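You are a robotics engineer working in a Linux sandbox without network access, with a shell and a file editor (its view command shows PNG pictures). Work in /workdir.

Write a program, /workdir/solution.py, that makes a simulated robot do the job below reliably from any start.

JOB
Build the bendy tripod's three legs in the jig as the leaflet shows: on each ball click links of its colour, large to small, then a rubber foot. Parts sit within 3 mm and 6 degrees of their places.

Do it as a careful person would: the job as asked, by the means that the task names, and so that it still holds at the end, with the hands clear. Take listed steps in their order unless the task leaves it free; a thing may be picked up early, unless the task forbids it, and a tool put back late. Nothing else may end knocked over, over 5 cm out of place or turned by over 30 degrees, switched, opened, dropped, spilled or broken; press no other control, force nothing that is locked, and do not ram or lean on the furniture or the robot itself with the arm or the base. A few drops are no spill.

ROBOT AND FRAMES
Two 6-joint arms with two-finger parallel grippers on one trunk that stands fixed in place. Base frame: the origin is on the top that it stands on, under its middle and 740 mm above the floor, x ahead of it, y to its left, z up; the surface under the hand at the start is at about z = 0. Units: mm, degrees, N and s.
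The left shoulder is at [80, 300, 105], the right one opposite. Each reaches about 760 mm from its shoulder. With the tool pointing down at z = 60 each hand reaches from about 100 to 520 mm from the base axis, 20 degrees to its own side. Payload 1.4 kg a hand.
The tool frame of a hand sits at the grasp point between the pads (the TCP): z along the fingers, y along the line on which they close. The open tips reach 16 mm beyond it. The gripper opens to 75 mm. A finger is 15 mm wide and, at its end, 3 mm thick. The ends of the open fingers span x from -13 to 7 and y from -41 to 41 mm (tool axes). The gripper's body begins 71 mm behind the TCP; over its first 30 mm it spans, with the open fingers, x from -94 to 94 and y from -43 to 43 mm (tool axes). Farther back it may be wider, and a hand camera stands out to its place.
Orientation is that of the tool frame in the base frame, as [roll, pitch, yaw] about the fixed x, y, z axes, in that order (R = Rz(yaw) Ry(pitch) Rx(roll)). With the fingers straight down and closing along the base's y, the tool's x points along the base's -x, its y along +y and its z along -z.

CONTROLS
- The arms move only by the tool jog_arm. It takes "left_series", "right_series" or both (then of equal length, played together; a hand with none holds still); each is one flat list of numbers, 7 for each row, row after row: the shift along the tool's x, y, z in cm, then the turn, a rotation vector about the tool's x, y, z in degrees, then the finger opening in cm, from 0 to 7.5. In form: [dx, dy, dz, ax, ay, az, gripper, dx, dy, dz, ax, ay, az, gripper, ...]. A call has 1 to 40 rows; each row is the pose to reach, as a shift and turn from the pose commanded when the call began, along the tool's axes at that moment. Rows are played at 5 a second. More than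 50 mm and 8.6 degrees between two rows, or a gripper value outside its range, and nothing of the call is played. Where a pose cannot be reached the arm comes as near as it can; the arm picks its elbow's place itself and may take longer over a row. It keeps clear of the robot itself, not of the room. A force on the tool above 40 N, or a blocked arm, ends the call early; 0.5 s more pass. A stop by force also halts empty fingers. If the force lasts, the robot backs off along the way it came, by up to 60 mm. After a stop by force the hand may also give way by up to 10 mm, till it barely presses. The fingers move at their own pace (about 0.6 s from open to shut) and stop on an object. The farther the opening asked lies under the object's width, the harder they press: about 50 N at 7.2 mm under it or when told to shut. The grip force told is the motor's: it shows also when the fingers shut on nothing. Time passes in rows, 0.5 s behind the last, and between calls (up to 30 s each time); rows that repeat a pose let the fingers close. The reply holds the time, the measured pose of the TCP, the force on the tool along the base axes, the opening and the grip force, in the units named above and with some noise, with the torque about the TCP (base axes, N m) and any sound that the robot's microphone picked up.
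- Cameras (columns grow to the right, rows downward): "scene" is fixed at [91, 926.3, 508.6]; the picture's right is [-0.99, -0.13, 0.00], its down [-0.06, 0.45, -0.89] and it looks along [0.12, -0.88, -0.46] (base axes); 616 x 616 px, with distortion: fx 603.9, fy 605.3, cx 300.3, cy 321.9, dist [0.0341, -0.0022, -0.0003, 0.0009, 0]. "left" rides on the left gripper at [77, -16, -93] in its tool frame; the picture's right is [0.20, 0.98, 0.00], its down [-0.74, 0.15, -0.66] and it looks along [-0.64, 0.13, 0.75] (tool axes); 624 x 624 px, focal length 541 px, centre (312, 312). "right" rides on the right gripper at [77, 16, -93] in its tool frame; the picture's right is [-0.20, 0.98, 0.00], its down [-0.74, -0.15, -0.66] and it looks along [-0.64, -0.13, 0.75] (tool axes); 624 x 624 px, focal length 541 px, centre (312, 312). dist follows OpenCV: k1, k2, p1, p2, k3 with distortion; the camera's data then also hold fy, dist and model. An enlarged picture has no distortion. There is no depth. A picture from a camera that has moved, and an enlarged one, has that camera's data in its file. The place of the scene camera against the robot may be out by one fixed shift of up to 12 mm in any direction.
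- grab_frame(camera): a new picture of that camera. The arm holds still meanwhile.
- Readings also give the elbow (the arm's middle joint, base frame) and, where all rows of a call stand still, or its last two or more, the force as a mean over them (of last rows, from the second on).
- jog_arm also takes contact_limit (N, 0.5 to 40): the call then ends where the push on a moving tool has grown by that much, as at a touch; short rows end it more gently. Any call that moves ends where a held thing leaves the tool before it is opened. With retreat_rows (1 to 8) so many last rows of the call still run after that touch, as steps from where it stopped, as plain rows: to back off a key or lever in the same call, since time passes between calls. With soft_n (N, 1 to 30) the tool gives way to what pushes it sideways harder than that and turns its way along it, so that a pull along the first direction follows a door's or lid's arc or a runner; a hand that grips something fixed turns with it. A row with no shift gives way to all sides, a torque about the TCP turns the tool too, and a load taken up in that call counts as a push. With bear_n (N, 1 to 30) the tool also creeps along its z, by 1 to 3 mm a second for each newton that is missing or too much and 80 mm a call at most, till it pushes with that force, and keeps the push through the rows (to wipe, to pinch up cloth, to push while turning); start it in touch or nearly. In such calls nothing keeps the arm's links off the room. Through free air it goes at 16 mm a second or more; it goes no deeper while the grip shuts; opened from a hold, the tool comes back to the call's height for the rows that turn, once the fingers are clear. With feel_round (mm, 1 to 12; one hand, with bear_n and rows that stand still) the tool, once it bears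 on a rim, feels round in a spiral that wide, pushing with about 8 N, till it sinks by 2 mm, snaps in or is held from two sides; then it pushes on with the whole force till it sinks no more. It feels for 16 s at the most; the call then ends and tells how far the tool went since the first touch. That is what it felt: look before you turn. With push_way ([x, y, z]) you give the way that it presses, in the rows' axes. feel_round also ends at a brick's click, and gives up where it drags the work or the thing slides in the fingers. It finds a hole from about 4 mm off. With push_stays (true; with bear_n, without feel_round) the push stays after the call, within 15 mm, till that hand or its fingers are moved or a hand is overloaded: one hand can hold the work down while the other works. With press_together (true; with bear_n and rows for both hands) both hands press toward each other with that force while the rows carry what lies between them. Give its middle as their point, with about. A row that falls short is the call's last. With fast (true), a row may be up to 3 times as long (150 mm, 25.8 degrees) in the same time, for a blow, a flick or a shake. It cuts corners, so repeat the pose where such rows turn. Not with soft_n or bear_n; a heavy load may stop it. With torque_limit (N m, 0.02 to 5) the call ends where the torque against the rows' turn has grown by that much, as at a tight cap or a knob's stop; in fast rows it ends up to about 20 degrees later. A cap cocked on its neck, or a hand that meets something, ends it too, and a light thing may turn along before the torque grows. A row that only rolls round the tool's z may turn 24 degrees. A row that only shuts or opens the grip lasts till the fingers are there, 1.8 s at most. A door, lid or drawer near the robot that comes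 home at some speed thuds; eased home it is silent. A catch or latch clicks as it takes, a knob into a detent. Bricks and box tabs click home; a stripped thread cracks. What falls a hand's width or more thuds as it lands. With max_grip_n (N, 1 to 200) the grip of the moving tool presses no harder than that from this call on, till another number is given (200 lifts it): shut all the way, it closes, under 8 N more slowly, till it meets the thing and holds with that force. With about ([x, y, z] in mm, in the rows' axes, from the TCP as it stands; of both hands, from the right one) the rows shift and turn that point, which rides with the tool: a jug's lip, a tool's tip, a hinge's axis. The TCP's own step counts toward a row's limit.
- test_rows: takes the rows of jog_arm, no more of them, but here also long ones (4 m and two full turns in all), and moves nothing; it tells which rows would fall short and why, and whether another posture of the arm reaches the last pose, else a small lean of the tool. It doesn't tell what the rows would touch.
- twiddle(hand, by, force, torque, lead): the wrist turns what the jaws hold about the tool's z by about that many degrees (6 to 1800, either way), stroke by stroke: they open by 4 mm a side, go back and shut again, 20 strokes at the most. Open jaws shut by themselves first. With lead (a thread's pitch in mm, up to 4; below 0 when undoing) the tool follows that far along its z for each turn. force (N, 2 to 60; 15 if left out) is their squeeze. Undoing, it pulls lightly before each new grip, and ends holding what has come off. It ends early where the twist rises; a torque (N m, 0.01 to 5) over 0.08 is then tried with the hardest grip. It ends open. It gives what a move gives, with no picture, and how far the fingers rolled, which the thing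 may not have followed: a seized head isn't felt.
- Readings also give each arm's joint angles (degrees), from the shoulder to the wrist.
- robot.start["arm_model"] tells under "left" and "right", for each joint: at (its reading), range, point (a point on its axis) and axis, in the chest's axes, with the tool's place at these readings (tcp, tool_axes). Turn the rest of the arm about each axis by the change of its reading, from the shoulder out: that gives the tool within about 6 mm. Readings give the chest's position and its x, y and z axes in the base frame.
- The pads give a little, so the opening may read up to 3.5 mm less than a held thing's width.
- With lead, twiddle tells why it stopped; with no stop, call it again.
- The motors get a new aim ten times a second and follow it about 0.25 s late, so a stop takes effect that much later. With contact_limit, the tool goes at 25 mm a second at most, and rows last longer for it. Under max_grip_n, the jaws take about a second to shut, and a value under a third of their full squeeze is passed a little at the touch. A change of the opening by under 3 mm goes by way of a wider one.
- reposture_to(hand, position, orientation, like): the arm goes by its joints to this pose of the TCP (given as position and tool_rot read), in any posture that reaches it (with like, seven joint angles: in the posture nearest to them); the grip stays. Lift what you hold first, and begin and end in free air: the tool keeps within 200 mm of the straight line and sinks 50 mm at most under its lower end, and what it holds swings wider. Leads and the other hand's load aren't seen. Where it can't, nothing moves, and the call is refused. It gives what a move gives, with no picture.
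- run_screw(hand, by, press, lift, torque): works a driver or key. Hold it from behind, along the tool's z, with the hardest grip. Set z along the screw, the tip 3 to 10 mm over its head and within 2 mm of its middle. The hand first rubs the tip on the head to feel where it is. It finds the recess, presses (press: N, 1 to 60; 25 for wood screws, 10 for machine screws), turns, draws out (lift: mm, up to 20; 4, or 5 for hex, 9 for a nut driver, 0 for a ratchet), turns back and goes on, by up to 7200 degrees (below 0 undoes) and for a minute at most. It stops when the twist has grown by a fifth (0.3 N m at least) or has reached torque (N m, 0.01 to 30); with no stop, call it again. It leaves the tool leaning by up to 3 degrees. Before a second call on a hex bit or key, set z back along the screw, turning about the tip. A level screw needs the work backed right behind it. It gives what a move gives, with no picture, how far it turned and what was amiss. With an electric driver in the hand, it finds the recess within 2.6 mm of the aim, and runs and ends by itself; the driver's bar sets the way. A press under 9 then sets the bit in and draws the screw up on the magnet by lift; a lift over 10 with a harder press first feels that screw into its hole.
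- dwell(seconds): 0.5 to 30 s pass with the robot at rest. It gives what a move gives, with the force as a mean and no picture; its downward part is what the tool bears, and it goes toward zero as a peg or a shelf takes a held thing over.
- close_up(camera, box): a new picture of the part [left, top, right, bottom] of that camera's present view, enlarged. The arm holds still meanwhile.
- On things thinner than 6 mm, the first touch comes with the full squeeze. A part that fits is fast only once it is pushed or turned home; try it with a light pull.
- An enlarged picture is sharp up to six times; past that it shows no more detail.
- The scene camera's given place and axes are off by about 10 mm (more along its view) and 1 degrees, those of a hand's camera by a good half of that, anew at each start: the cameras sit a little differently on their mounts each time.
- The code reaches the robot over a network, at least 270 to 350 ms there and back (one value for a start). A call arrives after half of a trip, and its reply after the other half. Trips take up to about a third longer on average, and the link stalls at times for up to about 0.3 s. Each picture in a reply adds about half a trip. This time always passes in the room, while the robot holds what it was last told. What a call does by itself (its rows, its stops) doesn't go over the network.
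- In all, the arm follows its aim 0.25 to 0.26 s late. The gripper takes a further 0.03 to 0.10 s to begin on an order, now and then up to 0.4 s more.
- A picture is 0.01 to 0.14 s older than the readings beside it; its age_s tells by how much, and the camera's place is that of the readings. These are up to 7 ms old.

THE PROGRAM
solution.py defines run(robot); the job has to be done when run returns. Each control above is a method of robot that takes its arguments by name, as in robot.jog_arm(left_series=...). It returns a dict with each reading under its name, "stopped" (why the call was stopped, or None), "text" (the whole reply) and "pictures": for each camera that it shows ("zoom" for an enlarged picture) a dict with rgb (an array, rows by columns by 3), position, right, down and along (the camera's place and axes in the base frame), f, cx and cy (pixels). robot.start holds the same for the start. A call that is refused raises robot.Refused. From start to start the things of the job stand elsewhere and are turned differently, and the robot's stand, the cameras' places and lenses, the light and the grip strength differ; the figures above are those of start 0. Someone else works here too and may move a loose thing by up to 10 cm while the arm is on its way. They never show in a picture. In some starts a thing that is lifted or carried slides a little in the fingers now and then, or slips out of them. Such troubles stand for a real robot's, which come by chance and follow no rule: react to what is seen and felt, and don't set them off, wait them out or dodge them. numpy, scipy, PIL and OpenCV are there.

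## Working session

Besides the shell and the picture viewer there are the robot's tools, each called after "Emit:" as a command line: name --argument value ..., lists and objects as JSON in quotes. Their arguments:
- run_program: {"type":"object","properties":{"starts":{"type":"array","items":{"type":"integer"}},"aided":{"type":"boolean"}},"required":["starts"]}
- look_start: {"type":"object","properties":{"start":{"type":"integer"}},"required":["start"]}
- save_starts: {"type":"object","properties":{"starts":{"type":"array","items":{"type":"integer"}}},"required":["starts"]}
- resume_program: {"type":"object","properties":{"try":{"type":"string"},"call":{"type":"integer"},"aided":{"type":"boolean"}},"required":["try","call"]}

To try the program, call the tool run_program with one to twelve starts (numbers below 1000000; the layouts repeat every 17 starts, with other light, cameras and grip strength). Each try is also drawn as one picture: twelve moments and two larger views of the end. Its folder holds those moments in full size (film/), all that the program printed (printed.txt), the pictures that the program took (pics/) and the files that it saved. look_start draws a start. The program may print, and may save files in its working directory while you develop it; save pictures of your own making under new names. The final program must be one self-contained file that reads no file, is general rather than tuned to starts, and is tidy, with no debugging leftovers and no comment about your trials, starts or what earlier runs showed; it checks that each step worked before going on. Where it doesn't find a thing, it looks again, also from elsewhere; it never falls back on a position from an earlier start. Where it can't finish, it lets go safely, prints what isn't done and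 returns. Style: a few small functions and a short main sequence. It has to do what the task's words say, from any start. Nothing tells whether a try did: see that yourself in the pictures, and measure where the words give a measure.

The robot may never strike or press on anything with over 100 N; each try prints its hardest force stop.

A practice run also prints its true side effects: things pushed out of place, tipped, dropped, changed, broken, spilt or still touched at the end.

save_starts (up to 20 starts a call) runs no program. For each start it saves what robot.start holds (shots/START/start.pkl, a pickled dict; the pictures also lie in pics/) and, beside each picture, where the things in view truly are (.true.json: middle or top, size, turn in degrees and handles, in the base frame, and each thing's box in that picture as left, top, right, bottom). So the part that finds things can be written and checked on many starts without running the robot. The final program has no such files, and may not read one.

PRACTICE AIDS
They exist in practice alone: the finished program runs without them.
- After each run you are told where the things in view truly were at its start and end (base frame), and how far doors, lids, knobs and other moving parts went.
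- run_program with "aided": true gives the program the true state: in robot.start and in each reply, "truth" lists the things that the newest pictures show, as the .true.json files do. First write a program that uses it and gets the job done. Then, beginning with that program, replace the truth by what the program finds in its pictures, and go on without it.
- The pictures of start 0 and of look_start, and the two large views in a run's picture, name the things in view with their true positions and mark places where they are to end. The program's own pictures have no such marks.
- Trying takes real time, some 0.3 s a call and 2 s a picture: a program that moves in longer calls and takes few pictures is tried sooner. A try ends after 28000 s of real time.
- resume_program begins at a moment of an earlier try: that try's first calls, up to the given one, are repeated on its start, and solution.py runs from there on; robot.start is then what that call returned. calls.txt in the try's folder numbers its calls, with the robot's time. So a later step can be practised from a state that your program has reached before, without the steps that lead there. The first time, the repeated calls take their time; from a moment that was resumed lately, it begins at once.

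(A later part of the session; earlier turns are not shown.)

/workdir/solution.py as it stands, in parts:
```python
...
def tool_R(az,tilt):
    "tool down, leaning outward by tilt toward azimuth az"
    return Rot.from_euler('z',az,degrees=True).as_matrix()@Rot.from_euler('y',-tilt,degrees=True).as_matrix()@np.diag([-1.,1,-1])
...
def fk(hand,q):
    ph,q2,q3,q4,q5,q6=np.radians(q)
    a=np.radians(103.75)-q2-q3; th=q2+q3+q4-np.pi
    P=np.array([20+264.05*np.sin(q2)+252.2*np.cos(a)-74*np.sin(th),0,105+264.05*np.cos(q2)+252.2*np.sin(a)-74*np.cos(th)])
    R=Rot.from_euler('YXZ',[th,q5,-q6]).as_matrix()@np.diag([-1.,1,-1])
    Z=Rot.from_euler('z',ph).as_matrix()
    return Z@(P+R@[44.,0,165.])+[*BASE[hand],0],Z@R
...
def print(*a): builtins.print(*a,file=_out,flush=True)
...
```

View /workdir/pics/a.png

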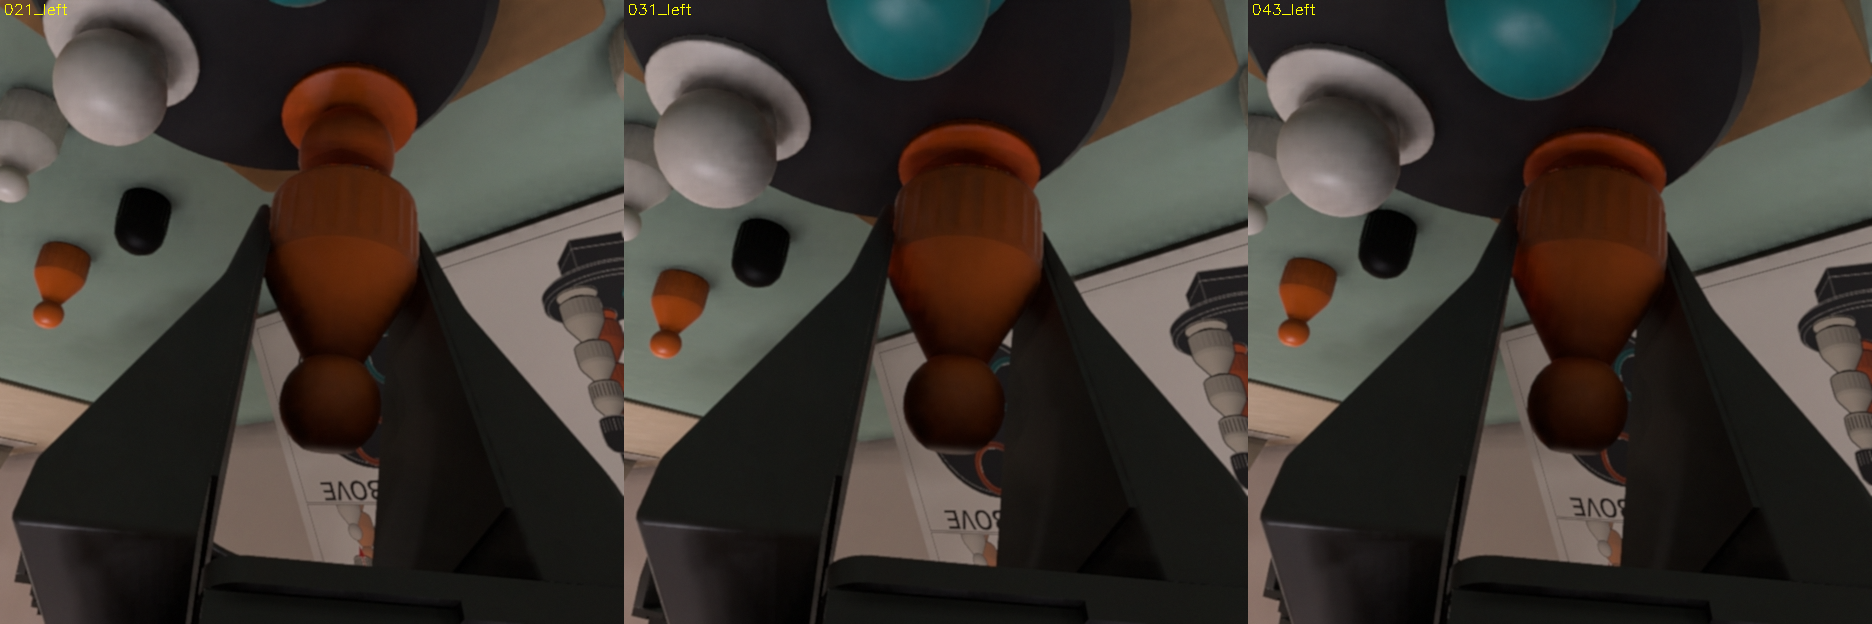

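```bash
mkdir -p /workdir/src && cd /workdir && df -h . | tail -1 && cat > src/a_head.py <<'E'
"""Builds the bendy tripod's three legs: on each ball its three links, large to small, then a rubber foot.

The hand cameras survey the table and calibrate the arms on what they see. Each part is then
picked, measured in the fingers, lined up with its ball in one picture and pressed till it snaps.
Lengths are in mm, angles in degrees, places in the base frame.
"""
import copy
import itertools
from collections import namedtuple

import cv2
import numpy as np
from scipy.optimize import least_squares
from scipy.sparse.csgraph import dijkstra
from scipy.spatial.transform import Rotation

UP = np.array([0., 0., 1.])
KINDS = ('large', 'medium', 'small', 'foot')
STUD_TURN = {'orange': 0, 'teal': 120, 'white': 240}
STUD_RADIUS = 31.0
SEAT = {'stud': 0.0, 'large': 68.0, 'medium': 110.9, 'small': 150.0, 'foot': 185.4}

# Every piece is round: (radius, height) of its body's corners, and of the ball on top.
BODY = {'stud': [(16.0, 57.6), (16.5, 59.7)],
        'large': [(15.6, 0), (16.4, 1.5), (16.5, 16.3), (15.2, 20.5), (5.7, 36.6)],
        'medium': [(13.7, 0), (14.4, 1.2), (14.5, 16.0), (13.4, 19.4), (4.9, 33.4)],
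        'small': [(11.4, 0), (12.4, 1.0), (12.5, 16.0), (11.5, 20.0), (3.9, 31.3)],
        'foot': [(11.8, 0), (12.4, 1.8), (12.5, 13.4), (11.4, 21.8), (8.7, 26.5), (4.5, 29.2), (0.1, 29.8)]}
BALL = {'stud': (11.35, 70.8), 'large': (9.7, 45.3), 'medium': (8.2, 41.2), 'small': (6.85, 37.2)}
WIDTH = {'large': 32.0, 'medium': 28.0, 'small': 24.0, 'foot': 24.0}

Piece = namedtuple('Piece', 'kind colour base axis')


class Setback(Exception):
    """A step did not work; the message says why."""


# ---------------------------------------------------------------- geometry

def unit(v):
    return v / np.linalg.norm(v, axis=-1, keepdims=True)


def heading(azimuth):
    a = np.radians(azimuth)
    return np.stack([np.cos(a), np.sin(a), 0 * a], -1)


def azimuth_of(v):
    return np.degrees(np.arctan2(v[..., 1], v[..., 0]))


def turned(rotvec):
    return Rotation.from_rotvec(rotvec, degrees=True).as_matrix()


def rotvec_of(matrix):
    return Rotation.from_matrix(matrix).as_rotvec(degrees=True)


def leaning(azimuth, tilt):
    """Tool axes for fingers that point down and lean by tilt toward the azimuth."""
    angles = np.stack(np.broadcast_arrays(azimuth, 180 - np.asarray(tilt)), -1)
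    return Rotation.from_euler('ZY', angles, degrees=True).as_matrix()


def carried(piece, shift, axes):
    return piece._replace(base=shift + axes @ piece.base, axis=axes @ piece.axis)


def middle(piece):
    return piece.base + piece.axis * (66 if piece.kind == 'stud' else 16)


def name(piece):
    return 'rubber foot' if piece.kind == 'foot' else f'{piece.kind} {piece.colour} link'


# ---------------------------------------------------------------- the arms

UPPER_ARM, FOREARM, WRIST, TOOL = 264.05, 252.2, 74.0, np.array([44., 0., 165.])
LOWEST, HIGHEST = np.array([-130, -80, 8, -85, -82, -114]), np.array([130, 110, 168, 85, 82, 114])
# Outline of a finger: tool z, x of its back edge, thickness. Its front edge lies at x = 6.
FINGER = np.array([(16, -7, 3), (8, -13, 4), (0, -20, 5.5), (-8, -27, 7), (-14, -33, 9.5), (-20, -38, 12),
                   (-27, -44, 14), (-34, -49, 16), (-42, -55, 18.5), (-52, -74, 21), (-62, -94, 24)])
# Expected size of an arm's errors: joint zeros, sag, the camera's shift and turn on its mount.
ERROR_SIZE = np.repeat([2.5, .7, 6., .7], [6, 4, 3, 3])


def forward(foot, q):
    """TCP, tool axes and the places of shoulder, elbow and both wrist joints, for rows of joint angles."""
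    out = heading(q[..., 0])
    pitch = q[..., 1:4].sum(-1) - 180
    joints = [foot + 20 * out + 105 * UP]
    for length, lean in ((UPPER_ARM, q[..., 1]), (FOREARM, q[..., 1] + q[..., 2] - 13.75), (WRIST, pitch + 180)):
        lean = np.radians(lean)[..., None]
        joints.append(joints[-1] + length * (np.sin(lean) * out + np.cos(lean) * UP))
    swing = Rotation.from_euler('ZYX', np.stack([q[..., 0], pitch, q[..., 4]], -1), degrees=True).as_matrix()
    axes = swing @ leaning(-q[..., 5], 0)
    return joints[-1] + axes @ TOOL, axes, joints


def inverse(foot, tcp, axes):
    """Joint angles for rows of tool poses; NaN where a pose is too far away."""
    wrist = tcp - axes @ TOOL - foot
    swing = azimuth_of(wrist)
    out, side = heading(swing), heading(swing + 90)
    x, z = axes[..., 0], axes[..., 2]
    pitch = np.arctan2(-(z * out).sum(-1), -z[..., 2])
    r = (wrist * out).sum(-1) - 20 + WRIST * np.sin(pitch)
    h = wrist[..., 2] - 105 + WRIST * np.cos(pitch)
    span = np.hypot(r, h)
    with np.errstate(invalid='ignore'):
        upper = np.arctan2(r, h) - np.arccos((UPPER_ARM ** 2 + span ** 2 - FOREARM ** 2) / (2 * UPPER_ARM * span))
    fore = np.degrees(np.arctan2(r - UPPER_ARM * np.sin(upper), h - UPPER_ARM * np.cos(upper))) % 360 + 13.75
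    level = unit(np.cross(side, z))
    roll = np.arctan2((np.cross(level, x) * z).sum(-1), (level * x).sum(-1))
    upper, pitch, bend, roll = np.degrees([upper, pitch, np.arcsin((z * side).sum(-1)), roll])
    return np.stack([swing, upper, fore - upper, 180 + pitch - fore, bend, roll], -1)


def joint_error(q, errors):
    """How far the joints truly stand from their readings: wrong zeros, and sag under the arm's weight."""
    upper, fore, hand, bend = np.sin(np.radians([q[..., 1], q[..., 1] + q[..., 2] - 13.75,
                                                 q[..., 1:4].sum(-1), q[..., 4]]))
    sag = np.stack([0 * upper, (upper + fore) * errors[6], fore * errors[7], hand * errors[8],
                    bend * errors[9], 0 * upper], -1)
    return errors[:6] + sag


class Arm:
    """One arm with its gripper and camera. Poses and joint angles are true ones, unless called read."""

    def __init__(self, robot, side):
        self.robot, self.side = robot, side
        self.sign = 1 if side == 'left' else -1
        self.foot = np.array([60., 300. * self.sign, 0.])
        self.errors = np.zeros(len(ERROR_SIZE))
        self.opening, self.held, self.sounds = 75., None, []
        self.fingertips, self.table_tone = [], None
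        self.note(robot.start)
        picture = robot.start['pictures'][side]
        tcp, axes = self.read_pose
        self.given_mount = (axes.T @ (picture['position'] - tcp), Rotation.from_matrix(
            axes.T @ np.transpose([picture['right'], picture['down'], picture['along']])).as_matrix())

    def note(self, reply):
        self.read_pose = (np.array(reply[self.side + '_position']),
                          Rotation.from_euler('xyz', reply[self.side + '_tool_rot'], degrees=True).as_matrix())
        self.read_q = inverse(self.foot, *self.read_pose)
        self.width = reply[self.side + '_gripper_width']
        self.sounds += [line for line in reply['text'].splitlines() if line.startswith('heard')]

    @property
    def q(self):
        return self.read_q + joint_error(self.read_q, self.errors)

    @property
    def pose(self):
        return forward(self.foot, self.q)[:2]

    def reading_at(self, q):
        return q - joint_error(q - self.errors[:6], self.errors)

    def reaches(self, q):
        read = self.reading_at(q)
        return ((read > LOWEST) & (read < HIGHEST)).all(-1)

    def mount(self, errors):
        return self.given_mount[0] + errors[10:13], turned(errors[13:16]) @ self.given_mount[1]

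    def camera(self, read_q, errors):
        tcp, axes, _ = forward(self.foot, read_q + joint_error(read_q, errors))
        place, turn = self.mount(errors)
        return tcp + axes @ place, axes @ turn

    def look(self):
        reply = self.robot.grab_frame(camera=self.side)
        self.note(reply)
        return View(self, reply['pictures'][self.side])

    def play(self, rows):
        """Plays rows of shift and turn along the tool's axes."""
        series = [float(v) for row in rows for v in (*row[:3] / 10, *row[3:], self.opening / 10)]
        reply = self.robot.jog_arm(**{self.side + '_series': series})
        self.note(reply)
        if self.held and self.width < WIDTH[self.held.kind] - 6:
            lost, self.held = self.held, None
            raise Setback(f'the {name(lost)} slipped out')
        if reply['stopped']:
            raise Setback(f"the {self.side} arm was stopped: {reply['stopped']}")

    def follow(self, path, pace=1.):
        """Moves along a dense path of joint angles that begins where the arm is."""
        tcps, axes, _ = forward(self.foot, self.reading_at(path))
        steps = np.maximum(np.linalg.norm(np.diff(tcps, axis=0), axis=1) / 36,
                           np.linalg.norm(rotvec_of(axes[1:] @ axes[:-1].transpose(0, 2, 1)), axis=1) / 6.2)
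        done = np.cumsum(steps) / pace
        count = int(done[-1]) + 1
        marks = np.searchsorted(done, np.linspace(0, done[-1], count + 1)[1:]) + 1
        for part in np.array_split(marks, (count + 24) // 25):
            tcp, now = self.read_pose
            self.play(np.c_[(tcps[part] - tcp) @ now, rotvec_of(now.T @ axes[part])])

    def swing_to(self, q):
        self.follow(np.linspace(self.q, q, 300))

    def slide_to(self, tcp, axes, within=None, pace=.5):
        """Moves the tool in a straight line; with a tolerance, corrects till it has truly got there."""
        for _ in range(7):
            here, now = self.pose
            share = np.linspace(0, 1, 100)[:, None]
            path = inverse(self.foot, here + share * (tcp - here), turned(share * rotvec_of(axes @ now.T)) @ now)
            if np.isnan(path).any():
                raise Setback(f'a pose is out of the {self.side} arm\'s reach')
            self.follow(path, pace)
            here, now = self.pose
            if within is None or max(np.linalg.norm(tcp - here), np.linalg.norm(rotvec_of(axes @ now.T)) / 2) < within:
                return

    def nudge(self, shift, rotvec=(0, 0, 0)):
        axes = self.pose[1]
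        count = int(np.linalg.norm(shift) / 15) + 1
        self.play(np.linspace(np.zeros(6), np.r_[shift @ axes, rotvec @ axes], count + 1)[1:])

    def set_fingers(self, opening):
        self.opening = opening
        self.play(np.zeros((2, 6)))


E
cat > src/b_vision.py <<'E'
# ---------------------------------------------------------------- seeing

RING = heading(np.arange(0., 360., 5.))[:, :2]
Fit = namedtuple('Fit', 'pieces support shown')


def ramp(x, none, full):
    return np.clip((x - none) / (full - none), 0, 1).astype(np.float32)


def probe(image, pixels):
    return cv2.remap(image, pixels.astype(np.float32), None, cv2.INTER_LINEAR, borderMode=cv2.BORDER_REPLICATE)


def cover(mask, corners, margin=2):
    polygon = cv2.convexHull(np.clip(corners, -3000, 3000).round().astype(np.int32))
    cv2.fillConvexPoly(mask, polygon, 1)
    cv2.polylines(mask, [polygon], True, 1, 2 * margin)


class View:
    """A hand camera's picture, with how much each pixel looks like each colour, judged against the table's."""

    def __init__(self, arm, picture):
        self.arm, self.read_q, self.width = arm, arm.read_q, arm.width
        self.focal, self.centre = picture['f'], np.array([picture['cx'], picture['cy']]) - .5
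        self.image = cv2.GaussianBlur(picture['rgb'].astype(np.float32), (0, 0), .8)
        self.log = np.log(self.image + 6)
        red, green, blue = cv2.split(self.log)
        tone = np.dstack([red - green, blue - green, green])
        if arm.table_tone is None:
            greenish = tone[(abs(tone[..., 0] + .12) < .18) & (green > 4.2)]
            arm.table_tone = np.median(greenish[abs(greenish[:, 0] - np.percentile(greenish[:, 0], 30)) < .03], 0)
        red, blue, light = cv2.split(tone - arm.table_tone)
        table = ramp(abs(red), .07, .04) * ramp(abs(blue), .12, .07) * ramp(light, -1.1, -.8)
        if table.mean() > .03:
            light = light - np.median(light[table > .5])
        self.share = {'table': table, 'orange': ramp(red, .55, .8), 'teal': ramp(red, -.15, -.4),
                      'white': ramp(red, .04, .09) * ramp(red, .4, .28) * ramp(blue, -.25, -.12) * ramp(light, -1.1, -.8),
                      'black': ramp(light, -.7, -1.1) * ramp(abs(red - .1), .45, .3)}
        self.aim()

    def aim(self):
        """Places the camera by the arm's present calibration, and masks what the hand hides."""
        self.place, self.axes = self.arm.camera(self.read_q, self.arm.errors)
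        self.blind = np.zeros(self.image.shape[:2], np.uint8)
        hand = self.from_tool()
        for sign, section in itertools.product((-1, 1), (FINGER[:4], FINGER[3:9], FINGER[8:])):
            cover(self.blind, hand.project(np.array([(x, sign * (self.width / 2 + y), z) for z, back, thick in section
                                                     for x in (back, 6) for y in (0, thick)])), 3)
        cover(self.blind, hand.project(np.array(list(itertools.product((-94, 7), (-70, 70), (-62, -80))))), 3)
        return self

    def from_tool(self):
        """The same picture in the tool's frame, for what is between the fingers."""
        view = copy.copy(self)
        view.place, view.axes = self.arm.mount(self.arm.errors)
        view.blind = np.zeros_like(self.blind)
        return view

    def project(self, points):
        seen = (points - self.place) @ self.axes
        return self.centre + self.focal * seen[..., :2] / np.maximum(seen[..., 2:], 1)

    def scale(self, point):
        return self.focal / max((point - self.place) @ self.axes[:, 2], 1)

    def at_height(self, pixel, z):
        ray = self.axes @ np.r_[(pixel - self.centre) / self.focal, 1]
        return self.place + ray * (z - self.place[2]) / min(ray[2], -1e-3)

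    def shows(self, pixels, blind=None):
        blind = self.blind if blind is None else blind
        column, row = np.clip(pixels, 0, len(blind) - 1).astype(int).T
        return ((pixels > 4) & (pixels < len(blind) - 5)).all(-1) & (blind[row, column] == 0)


def across(axis):
    first = unit(np.cross(axis, (1, 0, 0) if abs(axis[0]) < .8 else (0, 1, 0)))
    return np.array([first, np.cross(axis, first)])


def silhouette(view, points):
    """Evenly spread points on the edge of a convex body's picture, their outward normals and the corners."""
    pixels = view.project(points)
    order = cv2.convexHull(pixels.astype(np.float32), returnPoints=False)[:, 0]
    order = np.r_[order, order[0]]
    sides = np.diff(pixels[order], axis=0)
    along = np.r_[0, np.cumsum(np.hypot(*sides.T) + 1e-9)]
    marks = np.linspace(1e-10, along[-1], int(np.clip(along[-1] / 3, 12, 120)), endpoint=False)
    normals = unit(sides[np.searchsorted(along, marks) - 1, ::-1] * (1, -1) + 1e-9)
    return np.transpose([np.interp(marks, along, c) for c in points[order].T]), normals, pixels[order]


def outline(view, piece):
    ring = RING @ across(piece.axis)
    shapes = [silhouette(view, np.vstack([piece.base + h * piece.axis + r * ring for r, h in BODY[piece.kind]]))]
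    if piece.kind not in BALL:
        return shapes[0][0], shapes[0][1], [shapes[0][2]]
    radius, height = BALL[piece.kind]
    sight = piece.base + height * piece.axis - view.place
    nearer = min(radius ** 2 / (sight @ sight), .9)
    shapes.append(silhouette(view, view.place + (1 - nearer) * sight
                             + radius * np.sqrt(1 - nearer) * RING @ across(unit(sight))))
    outer = [(view.project(mine[0]) @ other[1].T - (view.project(other[0]) * other[1]).sum(1)).max(1) > 2
             for mine, other in (shapes, shapes[::-1])]
    points, normals = (np.vstack([shape[i][keep] for shape, keep in zip(shapes, outer)]) for i in (0, 1))
    return points, normals, [shape[2] for shape in shapes]


def visible_outlines(view, pieces):
    """For each piece the points and normals of its outline that nothing hides, and which share of it they are."""
    blind, result = view.blind.copy(), [None] * len(pieces)
    for i in np.argsort([np.linalg.norm(middle(piece) - view.place) for piece in pieces]):
        points, normals, polygons = outline(view, pieces[i])
        seen = view.shows(view.project(points), blind)
        result[i] = points[seen], normals[seen], seen.mean()
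        for polygon in polygons:
            cover(blind, polygon)
    return result


def edge_likeness(view, colour, pixels, normals):
    step = np.linalg.norm(probe(view.log, pixels + normals) - probe(view.log, pixels - normals), axis=-1)
    inner, outer = (probe(view.share[colour], pixels + side * normals) for side in (-2.5, 2.5))
    return step / (step + .15) * np.maximum(.4 + inner - .7 * outer, .15)


def edge_offsets(view, colour, pixels, normals, reach):
    """How far along each normal the likeliest edge lies, and how good an edge it is."""
    offsets = np.arange(-reach - 1.5, reach + 1.6, .5)
    line = pixels[:, None] + offsets[:, None] * normals[:, None]
    values = probe(view.image, line)
    slope = np.linalg.norm(values[:, 4:] - values[:, :-4], axis=2)
    before, here, after = slope[:, :-2], slope[:, 1:-1], slope[:, 2:]
    likeness = edge_likeness(view, colour, line[:, 3:-3], normals[:, None]) * (here >= np.maximum(before, after))
    best = np.arange(len(pixels)), (likeness * (1 - .5 * (offsets[3:-3] / reach) ** 2)).argmax(1)
    peak = .25 * (before - after)[best] / np.minimum((before + after - 2 * here)[best], -1e-6)
    return offsets[3:-3][best[1]] + np.clip(peak, -.25, .25), likeness[best]


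def best_shift(view, pieces, pivot, search):
    """The shift across the line of sight, of at most search, that puts most of the outlines on edges."""
    scale = view.scale(pivot)
    steps = np.linspace(-1, 1, 2 * int(min(search * scale / 2, 20)) + 3) * search * scale
    shifts = np.array(list(itertools.product(steps, steps)))
    score = -1e-6 * np.hypot(*shifts.T)
    for piece, (points, normals, _) in zip(pieces, visible_outlines(view, pieces)):
        if len(points):
            score += edge_likeness(view, piece.colour, view.project(points[::2])[:, None] + shifts,
                                   normals[::2, None]).sum(0)
    return view.axes[:, :2] @ shifts[score.argmax()] / scale


def fit(view, pieces, spread, search=0., play=2.):
    """Moves the pieces, as one body, till their outlines lie on the picture's edges.

    spread is the likely error of their pose (three shifts, three turns), search how far off it may be
    at worst, play how far an outline may still be from its edge after the search.
    """
    pivot = np.mean([middle(piece) for piece in pieces], 0)
    stiffness = 1 / np.square(spread)
    x = np.r_[best_shift(view, pieces, pivot, search) if search else np.zeros(3), 0, 0, 0]
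    for reach in np.geomspace(np.clip(play * view.scale(pivot), 3, 20), 2, 5).round():
        turn = turned(x[3:])
        moved = [carried(piece, pivot + x[:3] - turn @ pivot, turn) for piece in pieces]
        outlines = visible_outlines(view, moved)
        edges = [edge_offsets(view, piece.colour, view.project(points), normals, reach) if len(points) else ([], [])
                 for piece, (points, normals, _) in zip(moved, outlines)]
        points, normals = (np.vstack([o[i] for o in outlines]) for i in (0, 1))
        offsets, likeness = (np.concatenate([e[i] for e in edges]) for i in (0, 1))
        seen = (points - view.place) @ view.axes
        pull = np.c_[normals, -(normals * seen[:, :2]).sum(1) / seen[:, 2]] @ view.axes.T * view.focal / seen[:, 2:]
        slopes = np.c_[pull, np.radians(np.cross(points - pivot - x[:3], pull))]
        step = np.zeros(6)
        for _ in range(4):
            weight = ramp(likeness, .03, .3) / (1 + ((offsets - slopes @ step) / (reach / 4)) ** 2)
            step = np.linalg.solve(slopes.T * weight @ slopes + np.diag(stiffness),
                                   slopes.T @ (weight * offsets) - stiffness * x)
        x = x + step
    turn = turned(x[3:])
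    return Fit([carried(piece, pivot + x[:3] - turn @ pivot, turn) for piece in pieces],
               [(ramp(np.array(good), .05, .2) * ramp(np.abs(off), 1.5, .75)).sum() / max(len(off), 1) for off, good in edges],
               [o[2] for o in outlines])


def stands_out(view, piece):
    """How well the picture shows the piece's colour inside its outline, and its usual ground around it."""
    points, normals, _ = visible_outlines(view, [piece])[0]
    pixels, gap = view.project(points)[:, None], 2.5 * view.scale(middle(piece)) * normals[:, None]
    ground = view.share['black' if piece.kind == 'stud' else 'table']
    return probe(view.share[piece.colour], pixels - gap).mean(), probe(ground, pixels + 2 * gap).mean()


def blobs(view, colour):
    """Pixel and radius of the round patches of a colour."""
    mask = cv2.morphologyEx((view.share[colour] > .5).astype(np.uint8), cv2.MORPH_CLOSE, np.ones((3, 3)))
    _, labels, sizes, _ = cv2.connectedComponentsWithStats(1 - mask, connectivity=4)
    mask[sizes[labels, cv2.CC_STAT_AREA] < 250] = 1
    depth = cv2.distanceTransform(mask & (1 - view.blind), cv2.DIST_L2, 5)
    found = []
    for pixel in sorted(np.argwhere((depth > 5) & (depth == cv2.dilate(depth, np.ones((15, 15)))))[:, ::-1],
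                        key=lambda p: -depth[p[1], p[0]]):
        if all(np.hypot(*(pixel - other)) > 1.5 * radius for other, radius in found):
            found.append((pixel, depth[pixel[1], pixel[0]]))
    return found


def standing_pieces(view, doubt):
    """The upright parts and the studs in a picture, with scores; doubt is the likely error of the camera's height."""
    found = []
    for colour in (*STUD_TURN, 'black'):
        for pixel, radius in blobs(view, colour):
            guesses = []
            for kind in ('foot',) if colour == 'black' else ('stud', *KINDS[:3]):
                piece = Piece(kind, colour, np.zeros(3), UP)
                centre = view.at_height(pixel, middle(piece)[2] - 3)
                if not 7 < radius / view.scale(centre) < 20 or np.linalg.norm(centre - view.place) > 800:
                    continue
                (piece,), (support,), (shown,) = fit(view, [piece._replace(base=centre * (1, 1, 0))],
                                                     (30, 30, doubt, .01, .01, .01), search=7, play=3)
                if shown > .55 and support > .55:
                    inner, ground = stands_out(view, piece)
                    if inner > .6 and ground > .35:
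                        guesses.append((support * shown - .05 * (piece.base[2] / doubt) ** 2, piece))
            if guesses:
                found.append(max(guesses, key=lambda guess: guess[0]))
    return [(score, piece) for score, piece in found if score > .4]


def find_fingertips(views):
    """Pairs of a fingertip's place on the tool and its direction from the camera, from pictures with one opening."""
    hand = views[0].from_tool()
    steady = np.percentile([view.image.mean(2) for view in views], 75, axis=0)
    pairs = []
    for sign in (-1, 1) if hand.width > 20 else (0,):
        tip = np.array([5.5, sign * (hand.width / 2 + 1.2), 15.3])
        left, top = np.maximum(hand.project(tip).astype(int) - 70, 0)
        window = steady[top:top + 150, left:left + 140]
        dark = (window < np.percentile(window, [5, 70]).mean()).astype(np.uint8)
        _, labels, sizes, _ = cv2.connectedComponentsWithStats(dark)
        rows, columns = np.nonzero(labels == 1 + sizes[1:, cv2.CC_STAT_AREA].argmax())
        pixel = np.array([left + columns[rows < rows.min() + 3].mean(), top + rows.min() - .5])
        pairs.append((tip, (pixel - hand.centre) / hand.focal))
    return pairs


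E
cat > dev/hook.py <<'E'


# ======================= dev hook (not part of the final program)
import pickle as _pk, time as _time, traceback as _tb
np.set_printoptions(precision=1, suppress=True, linewidth=220)
_dbg = open('dbg.txt', 'w'); _LOG = []; _FITS = []
def dbg(*a): print(len(_LOG) - 1, *a, file=_dbg, flush=True)
class _Proxy:
    def __init__(s, robot):
        s.robot = robot; s.start = robot.start; s.Refused = robot.Refused; _LOG.append(('start', {}, s.strip(robot.start)))
    def strip(s, r):
        r = dict(r); r['pictures'] = {k: {a: b for a, b in p.items() if a != 'rgb'} for k, p in (r.get('pictures') or {}).items()}; return r
    def __getattr__(s, n):
        def call(**k):
            r = getattr(s.robot, n)(**k); _LOG.append((n, k, s.strip(r)))
            snd = [l for l in r['text'].splitlines() if l.startswith('heard')]
            if snd or r.get('stopped'): dbg('   !!', r.get('stopped'), snd)
            return r
        return call
_run = run
def run(robot):
    t = _time.process_time()
    try: _run(_Proxy(robot))
    except Exception: dbg(_tb.format_exc()); raise
    finally:
        _pk.dump((_LOG, _FITS), open('log.pkl', 'wb')); dbg('cpu', round(_time.process_time() - t), 'clock', [r['clock'] for _, _, r in _LOG if 'clock' in r][-1])
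E
cat > dev/survey_only.py <<'E'
def run(robot):
    arms=[Arm(robot,s) for s in ('left','right')]
    def park(a): return inverse(a.foot,a.foot+heading(35.*a.sign)*190+235*UP,leaning(35.*a.sign,25))
    for a in arms:
        a.slide_to(a.foot+heading(a.q[0])*180+225*UP,leaning(a.q[0],22),pace=1); a.swing_to(park(a))
    for a in arms:
        m=np.array([a.sign,1,1,1,a.sign,a.sign])
        a.opening=0.
        for az in (50,10,-30,-70): a.swing_to(np.array([az,-37,93,79,-16,-108])*m); a.look()
        a.opening=75.
        for az in (-46,-11,29,69,104): a.swing_to(np.array([az,-36,95,81,-43,-105])*m); a.look()
        for az in (90,45,0,-45): a.swing_to(np.array([az,-22,102,80,-35,-105])*m); a.look()
        a.swing_to(np.array([35,-36,95,81,-43,-105])*m)
        a.swing_to(park(a))
E
cat > dev/mk.sh <<'E'
cd /workdir; cat "$@" > solution.py; python3 -m py_compile solution.py
E
sh dev/mk.sh src/a_head.py src/b_vision.py dev/survey_only.py dev/hook.py
python3 - <<'E'
import sys; sys.path.insert(0,'dev'); import base, numpy as np
exec(open('src/a_head.py').read())
q=np.array([[20,-10,100,70,-30,40.],[-50,30,70,20,20,-100],[10,-37,93,79,-16,-108],[0,60,150,-30,0,0]]); f=np.array([60,300.,0])
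p,R,j=forward(f,q)
for i in range(4): a,b=base.fk('left',q[i]); print(abs(a-p[i]).max(),abs(b-R[i]).max())
print(inverse(f,p,R)-q, abs(leaning(30.,25)-base.tool_R(30,25)).max(), inverse(f,p[0],R[0]))
E
```

```text
/dev/vda        252G  1.8G   80G   3% /
8.526512829121202e-14 2.220446049250313e-16
1.1368683772161603e-13 2.220446049250313e-16
1.1368683772161603e-13 3.0531133177191805e-16
1.4210854715202004e-13 5.66553889764798e-16
[[ 0.  0. -0.  0.  0. -0.]
 [ 0.  0.  0.  0.  0.  0.]
 [-0.  0. -0.  0.  0.  0.]
 [ 0. -0.  0.  0.  0. -0.]] 1.1102230246251565e-16 [ 20. -10. 100.  70. -30.  40.]
```

```bash
cd /workdir && python3 - <<'E'
import numpy as np
exec(open('src/a_head.py').read())
np.set_printoptions(precision=0,suppress=True)
f=np.zeros(3)
for q in ([0,-37,93,79,-16,-108],[0,-36,95,81,-43,-105],[0,-22,102,80,-35,-105],[0,-40,110,80,-35,-105]):
    p,R,j=forward(f,np.array(q,float))
    P=p+np.array([(6,40,16),(6,-40,16),(-94,60,-62),(-94,-60,-62),(89,-18,-105)])@R.T
    print(q,p,P.tolist() and P, (R@[-.64,.13,.75]*100))
q0=inverse(f,heading(0.)*190+235*UP,leaning(0.,25)); print(q0)
for t in np.linspace(0,1,6): print(forward(f,q0+(np.array([15,-37,93,79,-16,-108])-q0)*t)[0])
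E
```

```text
[0, -37, 93, 79, -16, -108] [197. -86. 356.] [[ 178. -107.  323.]
 [ 237.  -84.  372.]
 [ 107.   -1.  323.]
 [ 195.   35.  397.]
 [ 141. -133.  474.]] [ 39.  34. -85.]
[0, -36, 95, 81, -43, -105] [ 159. -144.  377.] [[ 131. -166.  352.]
 [ 199. -151.  391.]
 [ 100.  -46.  319.]
 [ 202.  -24.  377.]
 [ 105. -131.  504.]] [ 39.  -8. -91.]
[0, -22, 102, 80, -35, -105] [ 226. -129.  282.] [[ 192. -152.  265.]
 [ 269. -135.  281.]
 [ 146.  -32.  261.]
 [ 261.   -7.  284.]
 [ 218. -136.  420.]] [  5.   5. -99.]
[0, -40, 110, 80, -35, -105] [ 162. -129.  293.] [[ 132. -152.  271.]
 [ 205. -135.  300.]
 [  87.  -32.  259.]
 [ 196.   -7.  301.]
 [ 131. -136.  428.]] [ 22.   5. -97.]
[  0. -25.  99.  81.   0.  -0.]
[190.   0. 235.]
[191. -15. 251.]
[196. -28. 272.]
[203. -35. 298.]
[209. -37. 326.]
[212. -32. 356.]
```

```bash
cd /workdir && sed -i 's/for az in (90,45,0,-45): a.swing_to(np.array(\[az,-22,102,80,-35,-105\])/for az in (95,50,5,-40): a.swing_to(np.array([az,-40,110,80,-35,-105])/' dev/survey_only.py && sh dev/mk.sh src/a_head.py src/b_vision.py dev/survey_only.py dev/hook.py
```

```text
(no output)
```

Emit:
run_program --starts '[0,3,5,7,14,15]' --aided true

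```text
start 0: the program crashed; ended at 14 s after 6 calls; force stops 0; side effects: none; picture: runs/011_start0/film.png
truly, at the start (base frame, mm): large orange link middle [141.0, 243.0, 27.0], turned -85.0 degrees; small orange link middle [395.0, 198.0, 22.0], turned -169.0 degrees; rubber foot middle [345.0, 2.0, 15.0], turned -6.0 degrees; large teal link middle [336.0, 95.0, 27.0], turned -75.0 degrees; medium teal link middle [343.0, 305.0, 25.0], turned -42.0 degrees; rubber foot middle [315.0, 417.0, 15.0], turned 89.0 degrees; large white link middle [424.0, 461.0, 27.0], turned -99.0 degrees; medium white link middle [165.0, 89.0, 25.0], turned -67.0 degrees; small white link middle [308.0, -199.0, 22.0], turned 28.0 degrees; rubber foot middle [170.0, 319.0, 15.0], turned -134.0 degrees; bendy tripod head middle [279.0, 180.0, 46.0], turned -90.0 degrees; leaflet middle [581.0, 99.0, 133.0], turned -93.0 degrees
truly, at the end (base frame, mm): large orange link middle [141.0, 243.0, 27.0], turned -85.0 degrees; medium orange link middle [142.0, 22.0, 25.0], turned 130.0 degrees; small orange link middle [395.0, 198.0, 22.0], turned -169.0 degrees; rubber foot middle [345.0, 2.0, 15.0], turned -6.0 degrees; large teal link middle [336.0, 95.0, 27.0], turned -75.0 degrees; medium teal link middle [343.0, 305.0, 25.0], turned -42.0 degrees; small teal link middle [134.0, -193.0, 22.0], turned -175.0 degrees; rubber foot middle [315.0, 417.0, 15.0], turned 89.0 degrees; large white link middle [424.0, 461.0, 27.0], turned -99.0 degrees; medium white link middle [165.0, 89.0, 25.0], turned -67.0 degrees; small white link middle [308.0, -199.0, 22.0], turned 28.0 degrees; rubber foot middle [170.0, 319.0, 15.0], turned -134.0 degrees;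 bendy tripod head middle [279.0, 180.0, 46.0], turned -90.0 degrees; dive filter middle [322.0, -745.0, 35.0], turned -90.0 degrees; anti-fog insert middle [360.0, -745.0, 26.0], turned -90.0 degrees; filter block middle [344.0, -745.0, 9.0], turned -90.0 degrees
Traceback (most recent call last):
  File "solution.py", line 515, in run
    try: _run(_Proxy(robot))
         ~~~~^^^^^^^^^^^^^^^
  File "solution.py", line 487, in run
    for az in (50,10,-30,-70): a.swing_to(np.array([az,-37,93,79,-16,-108])*m); a.look()
                                                                                ~~~~~~^^
  File "solution.py", line 180, in look
    self.note(reply)
    ~~~~~~~~~^^^^^^^
  File "solution.py", line 149, in note
    self.read_pose = (np.array(reply[self.side + '_position']),
                               ~~~~~^^^^^^^^^^^^^^^^^^^^^^^^^
KeyError: 'left_position'

start 3: the program crashed; ended at 14 s after 6 calls; force stops 0; side effects: none; picture: runs/011_start3/film.png
truly, at the start (base frame, mm): large orange link middle [247.0, 439.0, 27.0], turned -174.0 degrees; medium orange link middle [220.0, -46.0, 25.0], turned -68.0 degrees; small orange link middle [245.0, 242.0, 22.0], turned 49.0 degrees; rubber foot middle [453.0, -78.0, 15.0], turned 58.0 degrees; medium teal link middle [113.0, 446.0, 25.0], turned 164.0 degrees; small teal link middle [313.0, 26.0, 22.0], turned 98.0 degrees; rubber foot middle [147.0, 396.0, 15.0], turned 23.0 degrees; large white link middle [351.0, 208.0, 27.0], turned -73.0 degrees; medium white link middle [123.0, 20.0, 25.0], turned -2.0 degrees; small white link middle [347.0, 80.0, 22.0], turned -66.0 degrees; rubber foot middle [176.0, 286.0, 15.0], turned -51.0 degrees; leaflet middle [538.0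, 216.0, 133.0], turned -85.0 degrees; bendy tripod head middle [229.0, 130.0, 46.0], turned -90.0 degrees
truly, at the end (base frame, mm): large orange link middle [247.0, 439.0, 27.0], turned -174.0 degrees; medium orange link middle [220.0, -46.0, 25.0], turned -68.0 degrees; small orange link middle [245.0, 242.0, 22.0], turned 49.0 degrees; rubber foot middle [453.0, -78.0, 15.0], turned 58.0 degrees; large teal link middle [321.0, -128.0, 27.0], turned 41.0 degrees; medium teal link middle [113.0, 446.0, 25.0], turned 164.0 degrees; small teal link middle [313.0, 26.0, 22.0], turned 98.0 degrees; rubber foot middle [147.0, 396.0, 15.0], turned 23.0 degrees; large white link middle [351.0, 208.0, 27.0], turned -73.0 degrees; small white link middle [347.0, 80.0, 22.0], turned -66.0 degrees; rubber foot middle [176.0, 286.0, 15.0], turned -51.0 degrees; bendy tripod head middle [229.0, 130.0, 46.0], turned -90.0 degrees; dive filter middle [272.0, -795.0, 35.0], turned -90.0 degrees
Traceback (most recent call last):
  File "solution.py", line 515, in run
    try: _run(_Proxy(robot))
         ~~~~^^^^^^^^^^^^^^^
  File "solution.py", line 487, in run
    for az in (50,10,-30,-70): a.swing_to(np.array([az,-37,93,79,-16,-108])*m); a.look()
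                                                                                ~~~~~~^^
  File "solution.py", line 180, in look
    self.note(reply)
    ~~~~~~~~~^^^^^^^
  File "solution.py", line 149, in note
    self.read_pose = (np.array(reply[self.side + '_position']),
                               ~~~~~^^^^^^^^^^^^^^^^^^^^^^^^^
KeyError: 'left_position'

start 5: the program crashed; ended at 14 s after 6 calls; force stops 0; side effects: none; picture: runs/011_start5/film.png
truly, at the start (base frame, mm): large orange link middle [145.0, 217.0, 27.0], turned -102.0 degrees; medium orange link middle [280.0, 168.0, 25.0], turned 34.0 degrees; small orange link middle [355.0, -188.0, 22.0], turned -88.0 degrees; rubber foot middle [205.0, -436.0, 15.0], turned 170.0 degrees; large teal link middle [380.0, -50.0, 27.0], turned -105.0 degrees; medium teal link middle [151.0, -83.0, 25.0], turned -97.0 degrees; small teal link middle [419.0, -172.0, 22.0], turned -76.0 degrees; rubber foot middle [120.0, 32.0, 15.0], turned -131.0 degrees; large white link middle [211.0, 353.0, 27.0], turned 35.0 degrees; medium white link middle [248.0, -330.0, 25.0], turned -165.0 degrees; small white link middle [332.0, -391.0, 22.0], turned 92.0 degrees; rubber foot middle [428.0, 270.0, 15.0], turned 104.0 degrees; bendy tripod head middle [279.0, -20.0, 46.0], turned -90.0 degrees; leaflet middle [591.0, -27.0, 133.0], turned -85.0 degrees
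truly, at the end (base frame, mm): large orange link middle [145.0, 217.0, 27.0], turned -102.0 degrees; medium orange link middle [280.0, 168.0, 25.0], turned 34.0 degrees; small orange link middle [355.0, -188.0, 22.0], turned -88.0 degrees; rubber foot middle [205.0, -436.0, 15.0], turned 170.0 degrees; large teal link middle [380.0, -50.0, 27.0], turned -105.0 degrees; medium teal link middle [151.0, -83.0, 25.0], turned -97.0 degrees; small teal link middle [419.0, -172.0, 22.0], turned -76.0 degrees; rubber foot middle [120.0, 32.0, 15.0], turned -131.0 degrees; large white link middle [211.0, 353.0, 27.0], turned 35.0 degrees; medium white link middle [248.0, -330.0, 25.0], turned -165.0 degrees; small white link middle [332.0, -391.0, 22.0], turned 92.0 degrees; bendy tripod head middle [279.0, -20.0, 46.0], turned -90.0 degrees
Traceback (most recent call last):
  File "solution.py", line 515, in run
    try: _run(_Proxy(robot))
         ~~~~^^^^^^^^^^^^^^^
  File "solution.py", line 487, in run
    for az in (50,10,-30,-70): a.swing_to(np.array([az,-37,93,79,-16,-108])*m); a.look()
                                                                                ~~~~~~^^
  File "solution.py", line 180, in look
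    self.note(reply)
    ~~~~~~~~~^^^^^^^
  File "solution.py", line 149, in note
    self.read_pose = (np.array(reply[self.side + '_position']),
                               ~~~~~^^^^^^^^^^^^^^^^^^^^^^^^^
KeyError: 'left_position'

start 7: the program crashed; ended at 14 s after 6 calls; force stops 0; side effects: none; picture: runs/011_start7/film.png
truly, at the start (base frame, mm): large orange link middle [375.0, 278.0, 27.0], turned -132.0 degrees; medium orange link middle [248.0, -226.0, 25.0], turned 143.0 degrees; small orange link middle [354.0, 83.0, 22.0], turned -119.0 degrees; rubber foot middle [268.0, -166.0, 15.0], turned 64.0 degrees; large teal link middle [461.0, -201.0, 27.0], turned 105.0 degrees; small teal link middle [364.0, -19.0, 22.0], turned -65.0 degrees; rubber foot middle [163.0, 188.0, 15.0], turned -89.0 degrees; large white link middle [176.0, 25.0, 27.0], turned 40.0 degrees; medium white link middle [459.0, -335.0, 25.0], turned -20.0 degrees; small white link middle [356.0, -202.0, 22.0], turned 173.0 degrees; rubber foot middle [242.0, 86.0, 15.0], turned 19.0 degrees; leaflet middle [572.0, 80.0, 133.0], turned -89.0 degrees; bendy tripod head middle [279.0, -20.0, 46.0], turned -90.0 degrees
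truly, at the end (base frame, mm): large orange link middle [375.0, 278.0, 27.0], turned -132.0 degrees; medium orange link middle [248.0, -226.0, 25.0], turned 143.0 degrees; small orange link middle [354.0, 83.0, 22.0], turned -119.0 degrees; rubber foot middle [268.0, -166.0, 15.0], turned 64.0 degrees; rubber foot middle [163.0, 188.0, 15.0], turned -89.0 degrees; large white link middle [176.0, 25.0, 27.0], turned 40.0 degrees; medium white link middle [459.0, -335.0, 25.0], turned -20.0 degrees
Traceback (most recent call last):
  File "solution.py", line 515, in run
    try: _run(_Proxy(robot))
         ~~~~^^^^^^^^^^^^^^^
  File "solution.py", line 487, in run
    for az in (50,10,-30,-70): a.swing_to(np.array([az,-37,93,79,-16,-108])*m); a.look()
                                                                                ~~~~~~^^
  File "solution.py", line 180, in look
    self.note(reply)
    ~~~~~~~~~^^^^^^^
  File "solution.py", line 149, in note
    self.read_pose = (np.array(reply[self.side + '_position']),
                               ~~~~~^^^^^^^^^^^^^^^^^^^^^^^^^
KeyError: 'left_position'

start 14: the program crashed; ended at 13 s after 6 calls; force stops 0; side effects: none; picture: runs/011_start14/film.png
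truly, at the start (base frame, mm): medium orange link middle [185.0, 216.0, 25.0], turned 92.0 degrees; small orange link middle [292.0, 532.0, 22.0], turned 0.0 degrees; rubber foot middle [133.0, 42.0, 15.0], turned 149.0 degrees; large teal link middle [340.0, 3.0, 27.0], turned -124.0 degrees; medium teal link middle [294.0, 367.0, 25.0], turned 103.0 degrees; small teal link middle [424.0, 54.0, 22.0], turned -103.0 degrees; rubber foot middle [365.0, 285.0, 15.0], turned -93.0 degrees; large white link middle [307.0, 484.0, 27.0], turned 174.0 degrees; medium white link middle [411.0, 211.0, 25.0], turned -30.0 degrees; small white link middle [197.0, -54.0, 22.0], turned -49.0 degrees; rubber foot middle [148.0, 104.0, 15.0], turned 29.0 degrees; leaflet middle [588.0, 197.0, 133.0], turned -94.0 degrees; bendy tripod head middle [279.0, 130.0, 46.0], turned -90.0 degrees
truly, at the end (base frame, mm): medium orange link middle [185.0, 216.0, 25.0], turned 92.0 degrees; small orange link middle [292.0, 532.0, 22.0], turned 0.0 degrees; rubber foot middle [133.0, 42.0, 15.0], turned 149.0 degrees; large teal link middle [340.0, 3.0, 27.0], turned -124.0 degrees; medium teal link middle [294.0, 367.0, 25.0], turned 103.0 degrees; small teal link middle [424.0, 54.0, 22.0], turned -103.0 degrees; rubber foot middle [365.0, 285.0, 15.0], turned -93.0 degrees; large white link middle [307.0, 484.0, 27.0], turned 174.0 degrees; medium white link middle [411.0, 211.0, 25.0], turned -30.0 degrees; small white link middle [197.0, -54.0, 22.0], turned -49.0 degrees; rubber foot middle [148.0, 104.0, 15.0], turned 29.0 degrees; bendy tripod head middle [279.0, 130.0, 46.0], turned -90.0 degrees; dive filter middle [322.0, -795.0, 35.0], turned -90.0 degrees
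Traceback (most recent call last):
  File "solution.py", line 515, in run
    try: _run(_Proxy(robot))
         ~~~~^^^^^^^^^^^^^^^
  File "solution.py", line 487, in run
    for az in (50,10,-30,-70): a.swing_to(np.array([az,-37,93,79,-16,-108])*m); a.look()
                                                                                ~~~~~~^^
  File "solution.py", line 180, in look
    self.note(reply)
    ~~~~~~~~~^^^^^^^
  File "solution.py", line 149, in note
    self.read_pose = (np.array(reply[self.side + '_position']),
                               ~~~~~^^^^^^^^^^^^^^^^^^^^^^^^^
KeyError: 'left_position'

start 15: the program crashed; ended at 13 s after 6 calls; force stops 0; side effects: none; picture: runs/011_start15/film.png
truly, at the start (base frame, mm): large orange link middle [381.0, 361.0, 27.0], turned 162.0 degrees; medium orange link middle [227.0, 192.0, 25.0], turned -162.0 degrees; small orange link middle [286.0, 283.0, 22.0], turned 46.0 degrees; rubber foot middle [253.0, -10.0, 15.0], turned 157.0 degrees; large teal link middle [213.0, 25.0, 27.0], turned 71.0 degrees; medium teal link middle [474.0, 387.0, 25.0], turned -2.0 degrees; small teal link middle [155.0, 111.0, 22.0], turned -59.0 degrees; rubber foot middle [569.0, 309.0, 15.0], turned -89.0 degrees; large white link middle [368.0, -1.0, 27.0], turned -45.0 degrees; medium white link middle [165.0, -40.0, 25.0], turned -63.0 degrees; small white link middle [57.0, 77.0, 22.0], turned -9.0 degrees; rubber foot middle [419.0, 467.0, 15.0], turned 132.0 degrees; bendy tripod head middle [325.0, 142.0, 46.0], turned -135.0 degrees; leaflet middle [497.0, -102.0, 133.0], turned -136.0 degrees
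truly, at the end (base frame, mm): large orange link middle [381.0, 361.0, 27.0], turned 162.0 degrees; medium orange link middle [227.0, 192.0, 25.0], turned -162.0 degrees; small orange link middle [286.0, 283.0, 22.0], turned 46.0 degrees; rubber foot middle [253.0, -10.0, 15.0], turned 157.0 degrees; large teal link middle [213.0, 25.0, 27.0], turned 71.0 degrees; medium teal link middle [474.0, 387.0, 25.0], turned -2.0 degrees; small teal link middle [155.0, 111.0, 22.0], turned -59.0 degrees; rubber foot middle [569.0, 309.0, 15.0], turned -89.0 degrees; large white link middle [368.0, -1.0, 27.0], turned -45.0 degrees; medium white link middle [165.0, -40.0, 25.0], turned -63.0 degrees; small white link middle [57.0, 77.0, 22.0], turned -9.0 degrees; rubber foot middle [419.0, 467.0, 15.0], turned 132.0 degrees; bendy tripod head middle [325.0, 142.0, 46.0], turned -135.0 degrees; leaflet middle [497.0, -102.0, 133.0], turned -136.0 degrees
Traceback (most recent call last):
  File "solution.py", line 515, in run
    try: _run(_Proxy(robot))
         ~~~~^^^^^^^^^^^^^^^
  File "solution.py", line 487, in run
    for az in (50,10,-30,-70): a.swing_to(np.array([az,-37,93,79,-16,-108])*m); a.look()
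                                                                                ~~~~~~^^
  File "solution.py", line 180, in look
    self.note(reply)
    ~~~~~~~~~^^^^^^^
  File "solution.py", line 149, in note
    self.read_pose = (np.array(reply[self.side + '_position']),
                               ~~~~~^^^^^^^^^^^^^^^^^^^^^^^^^
KeyError: 'left_position'
```

```bash
cd /workdir && python3 - <<'E'
import re
s=open('src/a_head.py').read()
s=s.replace('''        picture = robot.start['pictures'][side]
        tcp, axes = self.read_pose
        self.given_mount = (axes.T @ (picture['position'] - tcp), Rotation.from_matrix(
            axes.T @ np.transpose([picture['right'], picture['down'], picture['along']])).as_matrix())
''','''        (tcp, axes), (place, turn) = self.read_pose, given_camera(robot.start['pictures'][side])
        self.given_mount = axes.T @ (place - tcp), axes.T @ turn
''')
s=s.replace('''        self.read_q = inverse(self.foot, *self.read_pose)
        self.width''','''        self.width''')
s=s.replace('''    @property
    def q(self):''','''    @property
    def read_q(self):
        return inverse(self.foot, *self.read_pose)

    @property
    def q(self):''')
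s=s.replace('''        reply = self.robot.grab_frame(camera=self.side)
        self.note(reply)
        return View(self, reply['pictures'][self.side])
''','''        picture = self.robot.grab_frame(camera=self.side)['pictures'][self.side]
        place, turn = given_camera(picture)
        axes = turn @ self.given_mount[1].T
        self.read_pose = place - axes @ self.given_mount[0], axes
        return View(self, picture)
''')
s=s.replace('''class Arm:''','''def given_camera(picture):
    axes = np.transpose([picture['right'], picture['down'], picture['along']])
    return np.array(picture['position']), Rotation.from_matrix(axes).as_matrix()


class Arm:''')
open('src/a_head.py','w').write(s)
E
python3 -c "
import pickle
L=pickle.load(open('/workdir/runs/011_start0/log.pkl','rb'))[0]
print(L[-1][2]['text'],L[-1][2]['pictures'],L[-1][2].keys())
"; sh dev/mk.sh src/a_head.py src/b_vision.py dev/survey_only.py dev/hook.py
```

```text
taken {'left': {'position': array([249.6, 333.1, 457.9]), 'right': array([-0.0925, -0.85  , -0.5186]), 'down': array([-0.9957,  0.0745,  0.0554]), 'along': array([-0.0084,  0.5214, -0.8532]), 'f': 541.2, 'cx': 312.0, 'cy': 312.0, 'age_s': 0.111}} dict_keys(['stopped', 'text', 'taken', 'truth', 'pictures'])
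```

Emit:
run_program --starts '[15]' --aided true

```text
start 15: the program ran to its end; ended at 98 s after 60 calls; force stops 0; side effects: none; picture: runs/012_start15/film.png
truly, at the start (base frame, mm): large orange link middle [381.0, 361.0, 27.0], turned 162.0 degrees; medium orange link middle [227.0, 192.0, 25.0], turned -162.0 degrees; small orange link middle [286.0, 283.0, 22.0], turned 46.0 degrees; rubber foot middle [253.0, -10.0, 15.0], turned 157.0 degrees; large teal link middle [213.0, 25.0, 27.0], turned 71.0 degrees; medium teal link middle [474.0, 387.0, 25.0], turned -2.0 degrees; small teal link middle [155.0, 111.0, 22.0], turned -59.0 degrees; rubber foot middle [569.0, 309.0, 15.0], turned -89.0 degrees; large white link middle [368.0, -1.0, 27.0], turned -45.0 degrees; medium white link middle [165.0, -40.0, 25.0], turned -63.0 degrees; small white link middle [57.0, 77.0, 22.0], turned -9.0 degrees; rubber foot middle [419.0, 467.0, 15.0], turned 132.0 degrees; bendy tripod head middle [325.0, 142.0, 46.0], turned -135.0 degrees; leaflet middle [497.0, -102.0, 133.0], turned -136.0 degrees
truly, at the end (base frame, mm): large orange link middle [381.0, 361.0, 27.0], turned 162.0 degrees; medium orange link middle [227.0, 192.0, 25.0], turned -162.0 degrees; small orange link middle [286.0, 283.0, 22.0], turned 46.0 degrees; rubber foot middle [253.0, -10.0, 15.0], turned 157.0 degrees; large teal link middle [213.0, 25.0, 27.0], turned 71.0 degrees; medium teal link middle [474.0, 387.0, 25.0], turned -2.0 degrees; small teal link middle [155.0, 111.0, 22.0], turned -59.0 degrees; rubber foot middle [569.0, 309.0, 15.0], turned -89.0 degrees; large white link middle [368.0, -1.0, 27.0], turned -45.0 degrees;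 medium white link middle [165.0, -40.0, 25.0], turned -63.0 degrees; small white link middle [57.0, 77.0, 22.0], turned -9.0 degrees; rubber foot middle [419.0, 467.0, 15.0], turned 132.0 degrees; bendy tripod head middle [325.0, 142.0, 46.0], turned -135.0 degrees; leaflet middle [497.0, -102.0, 133.0], turned -136.0 degrees
```

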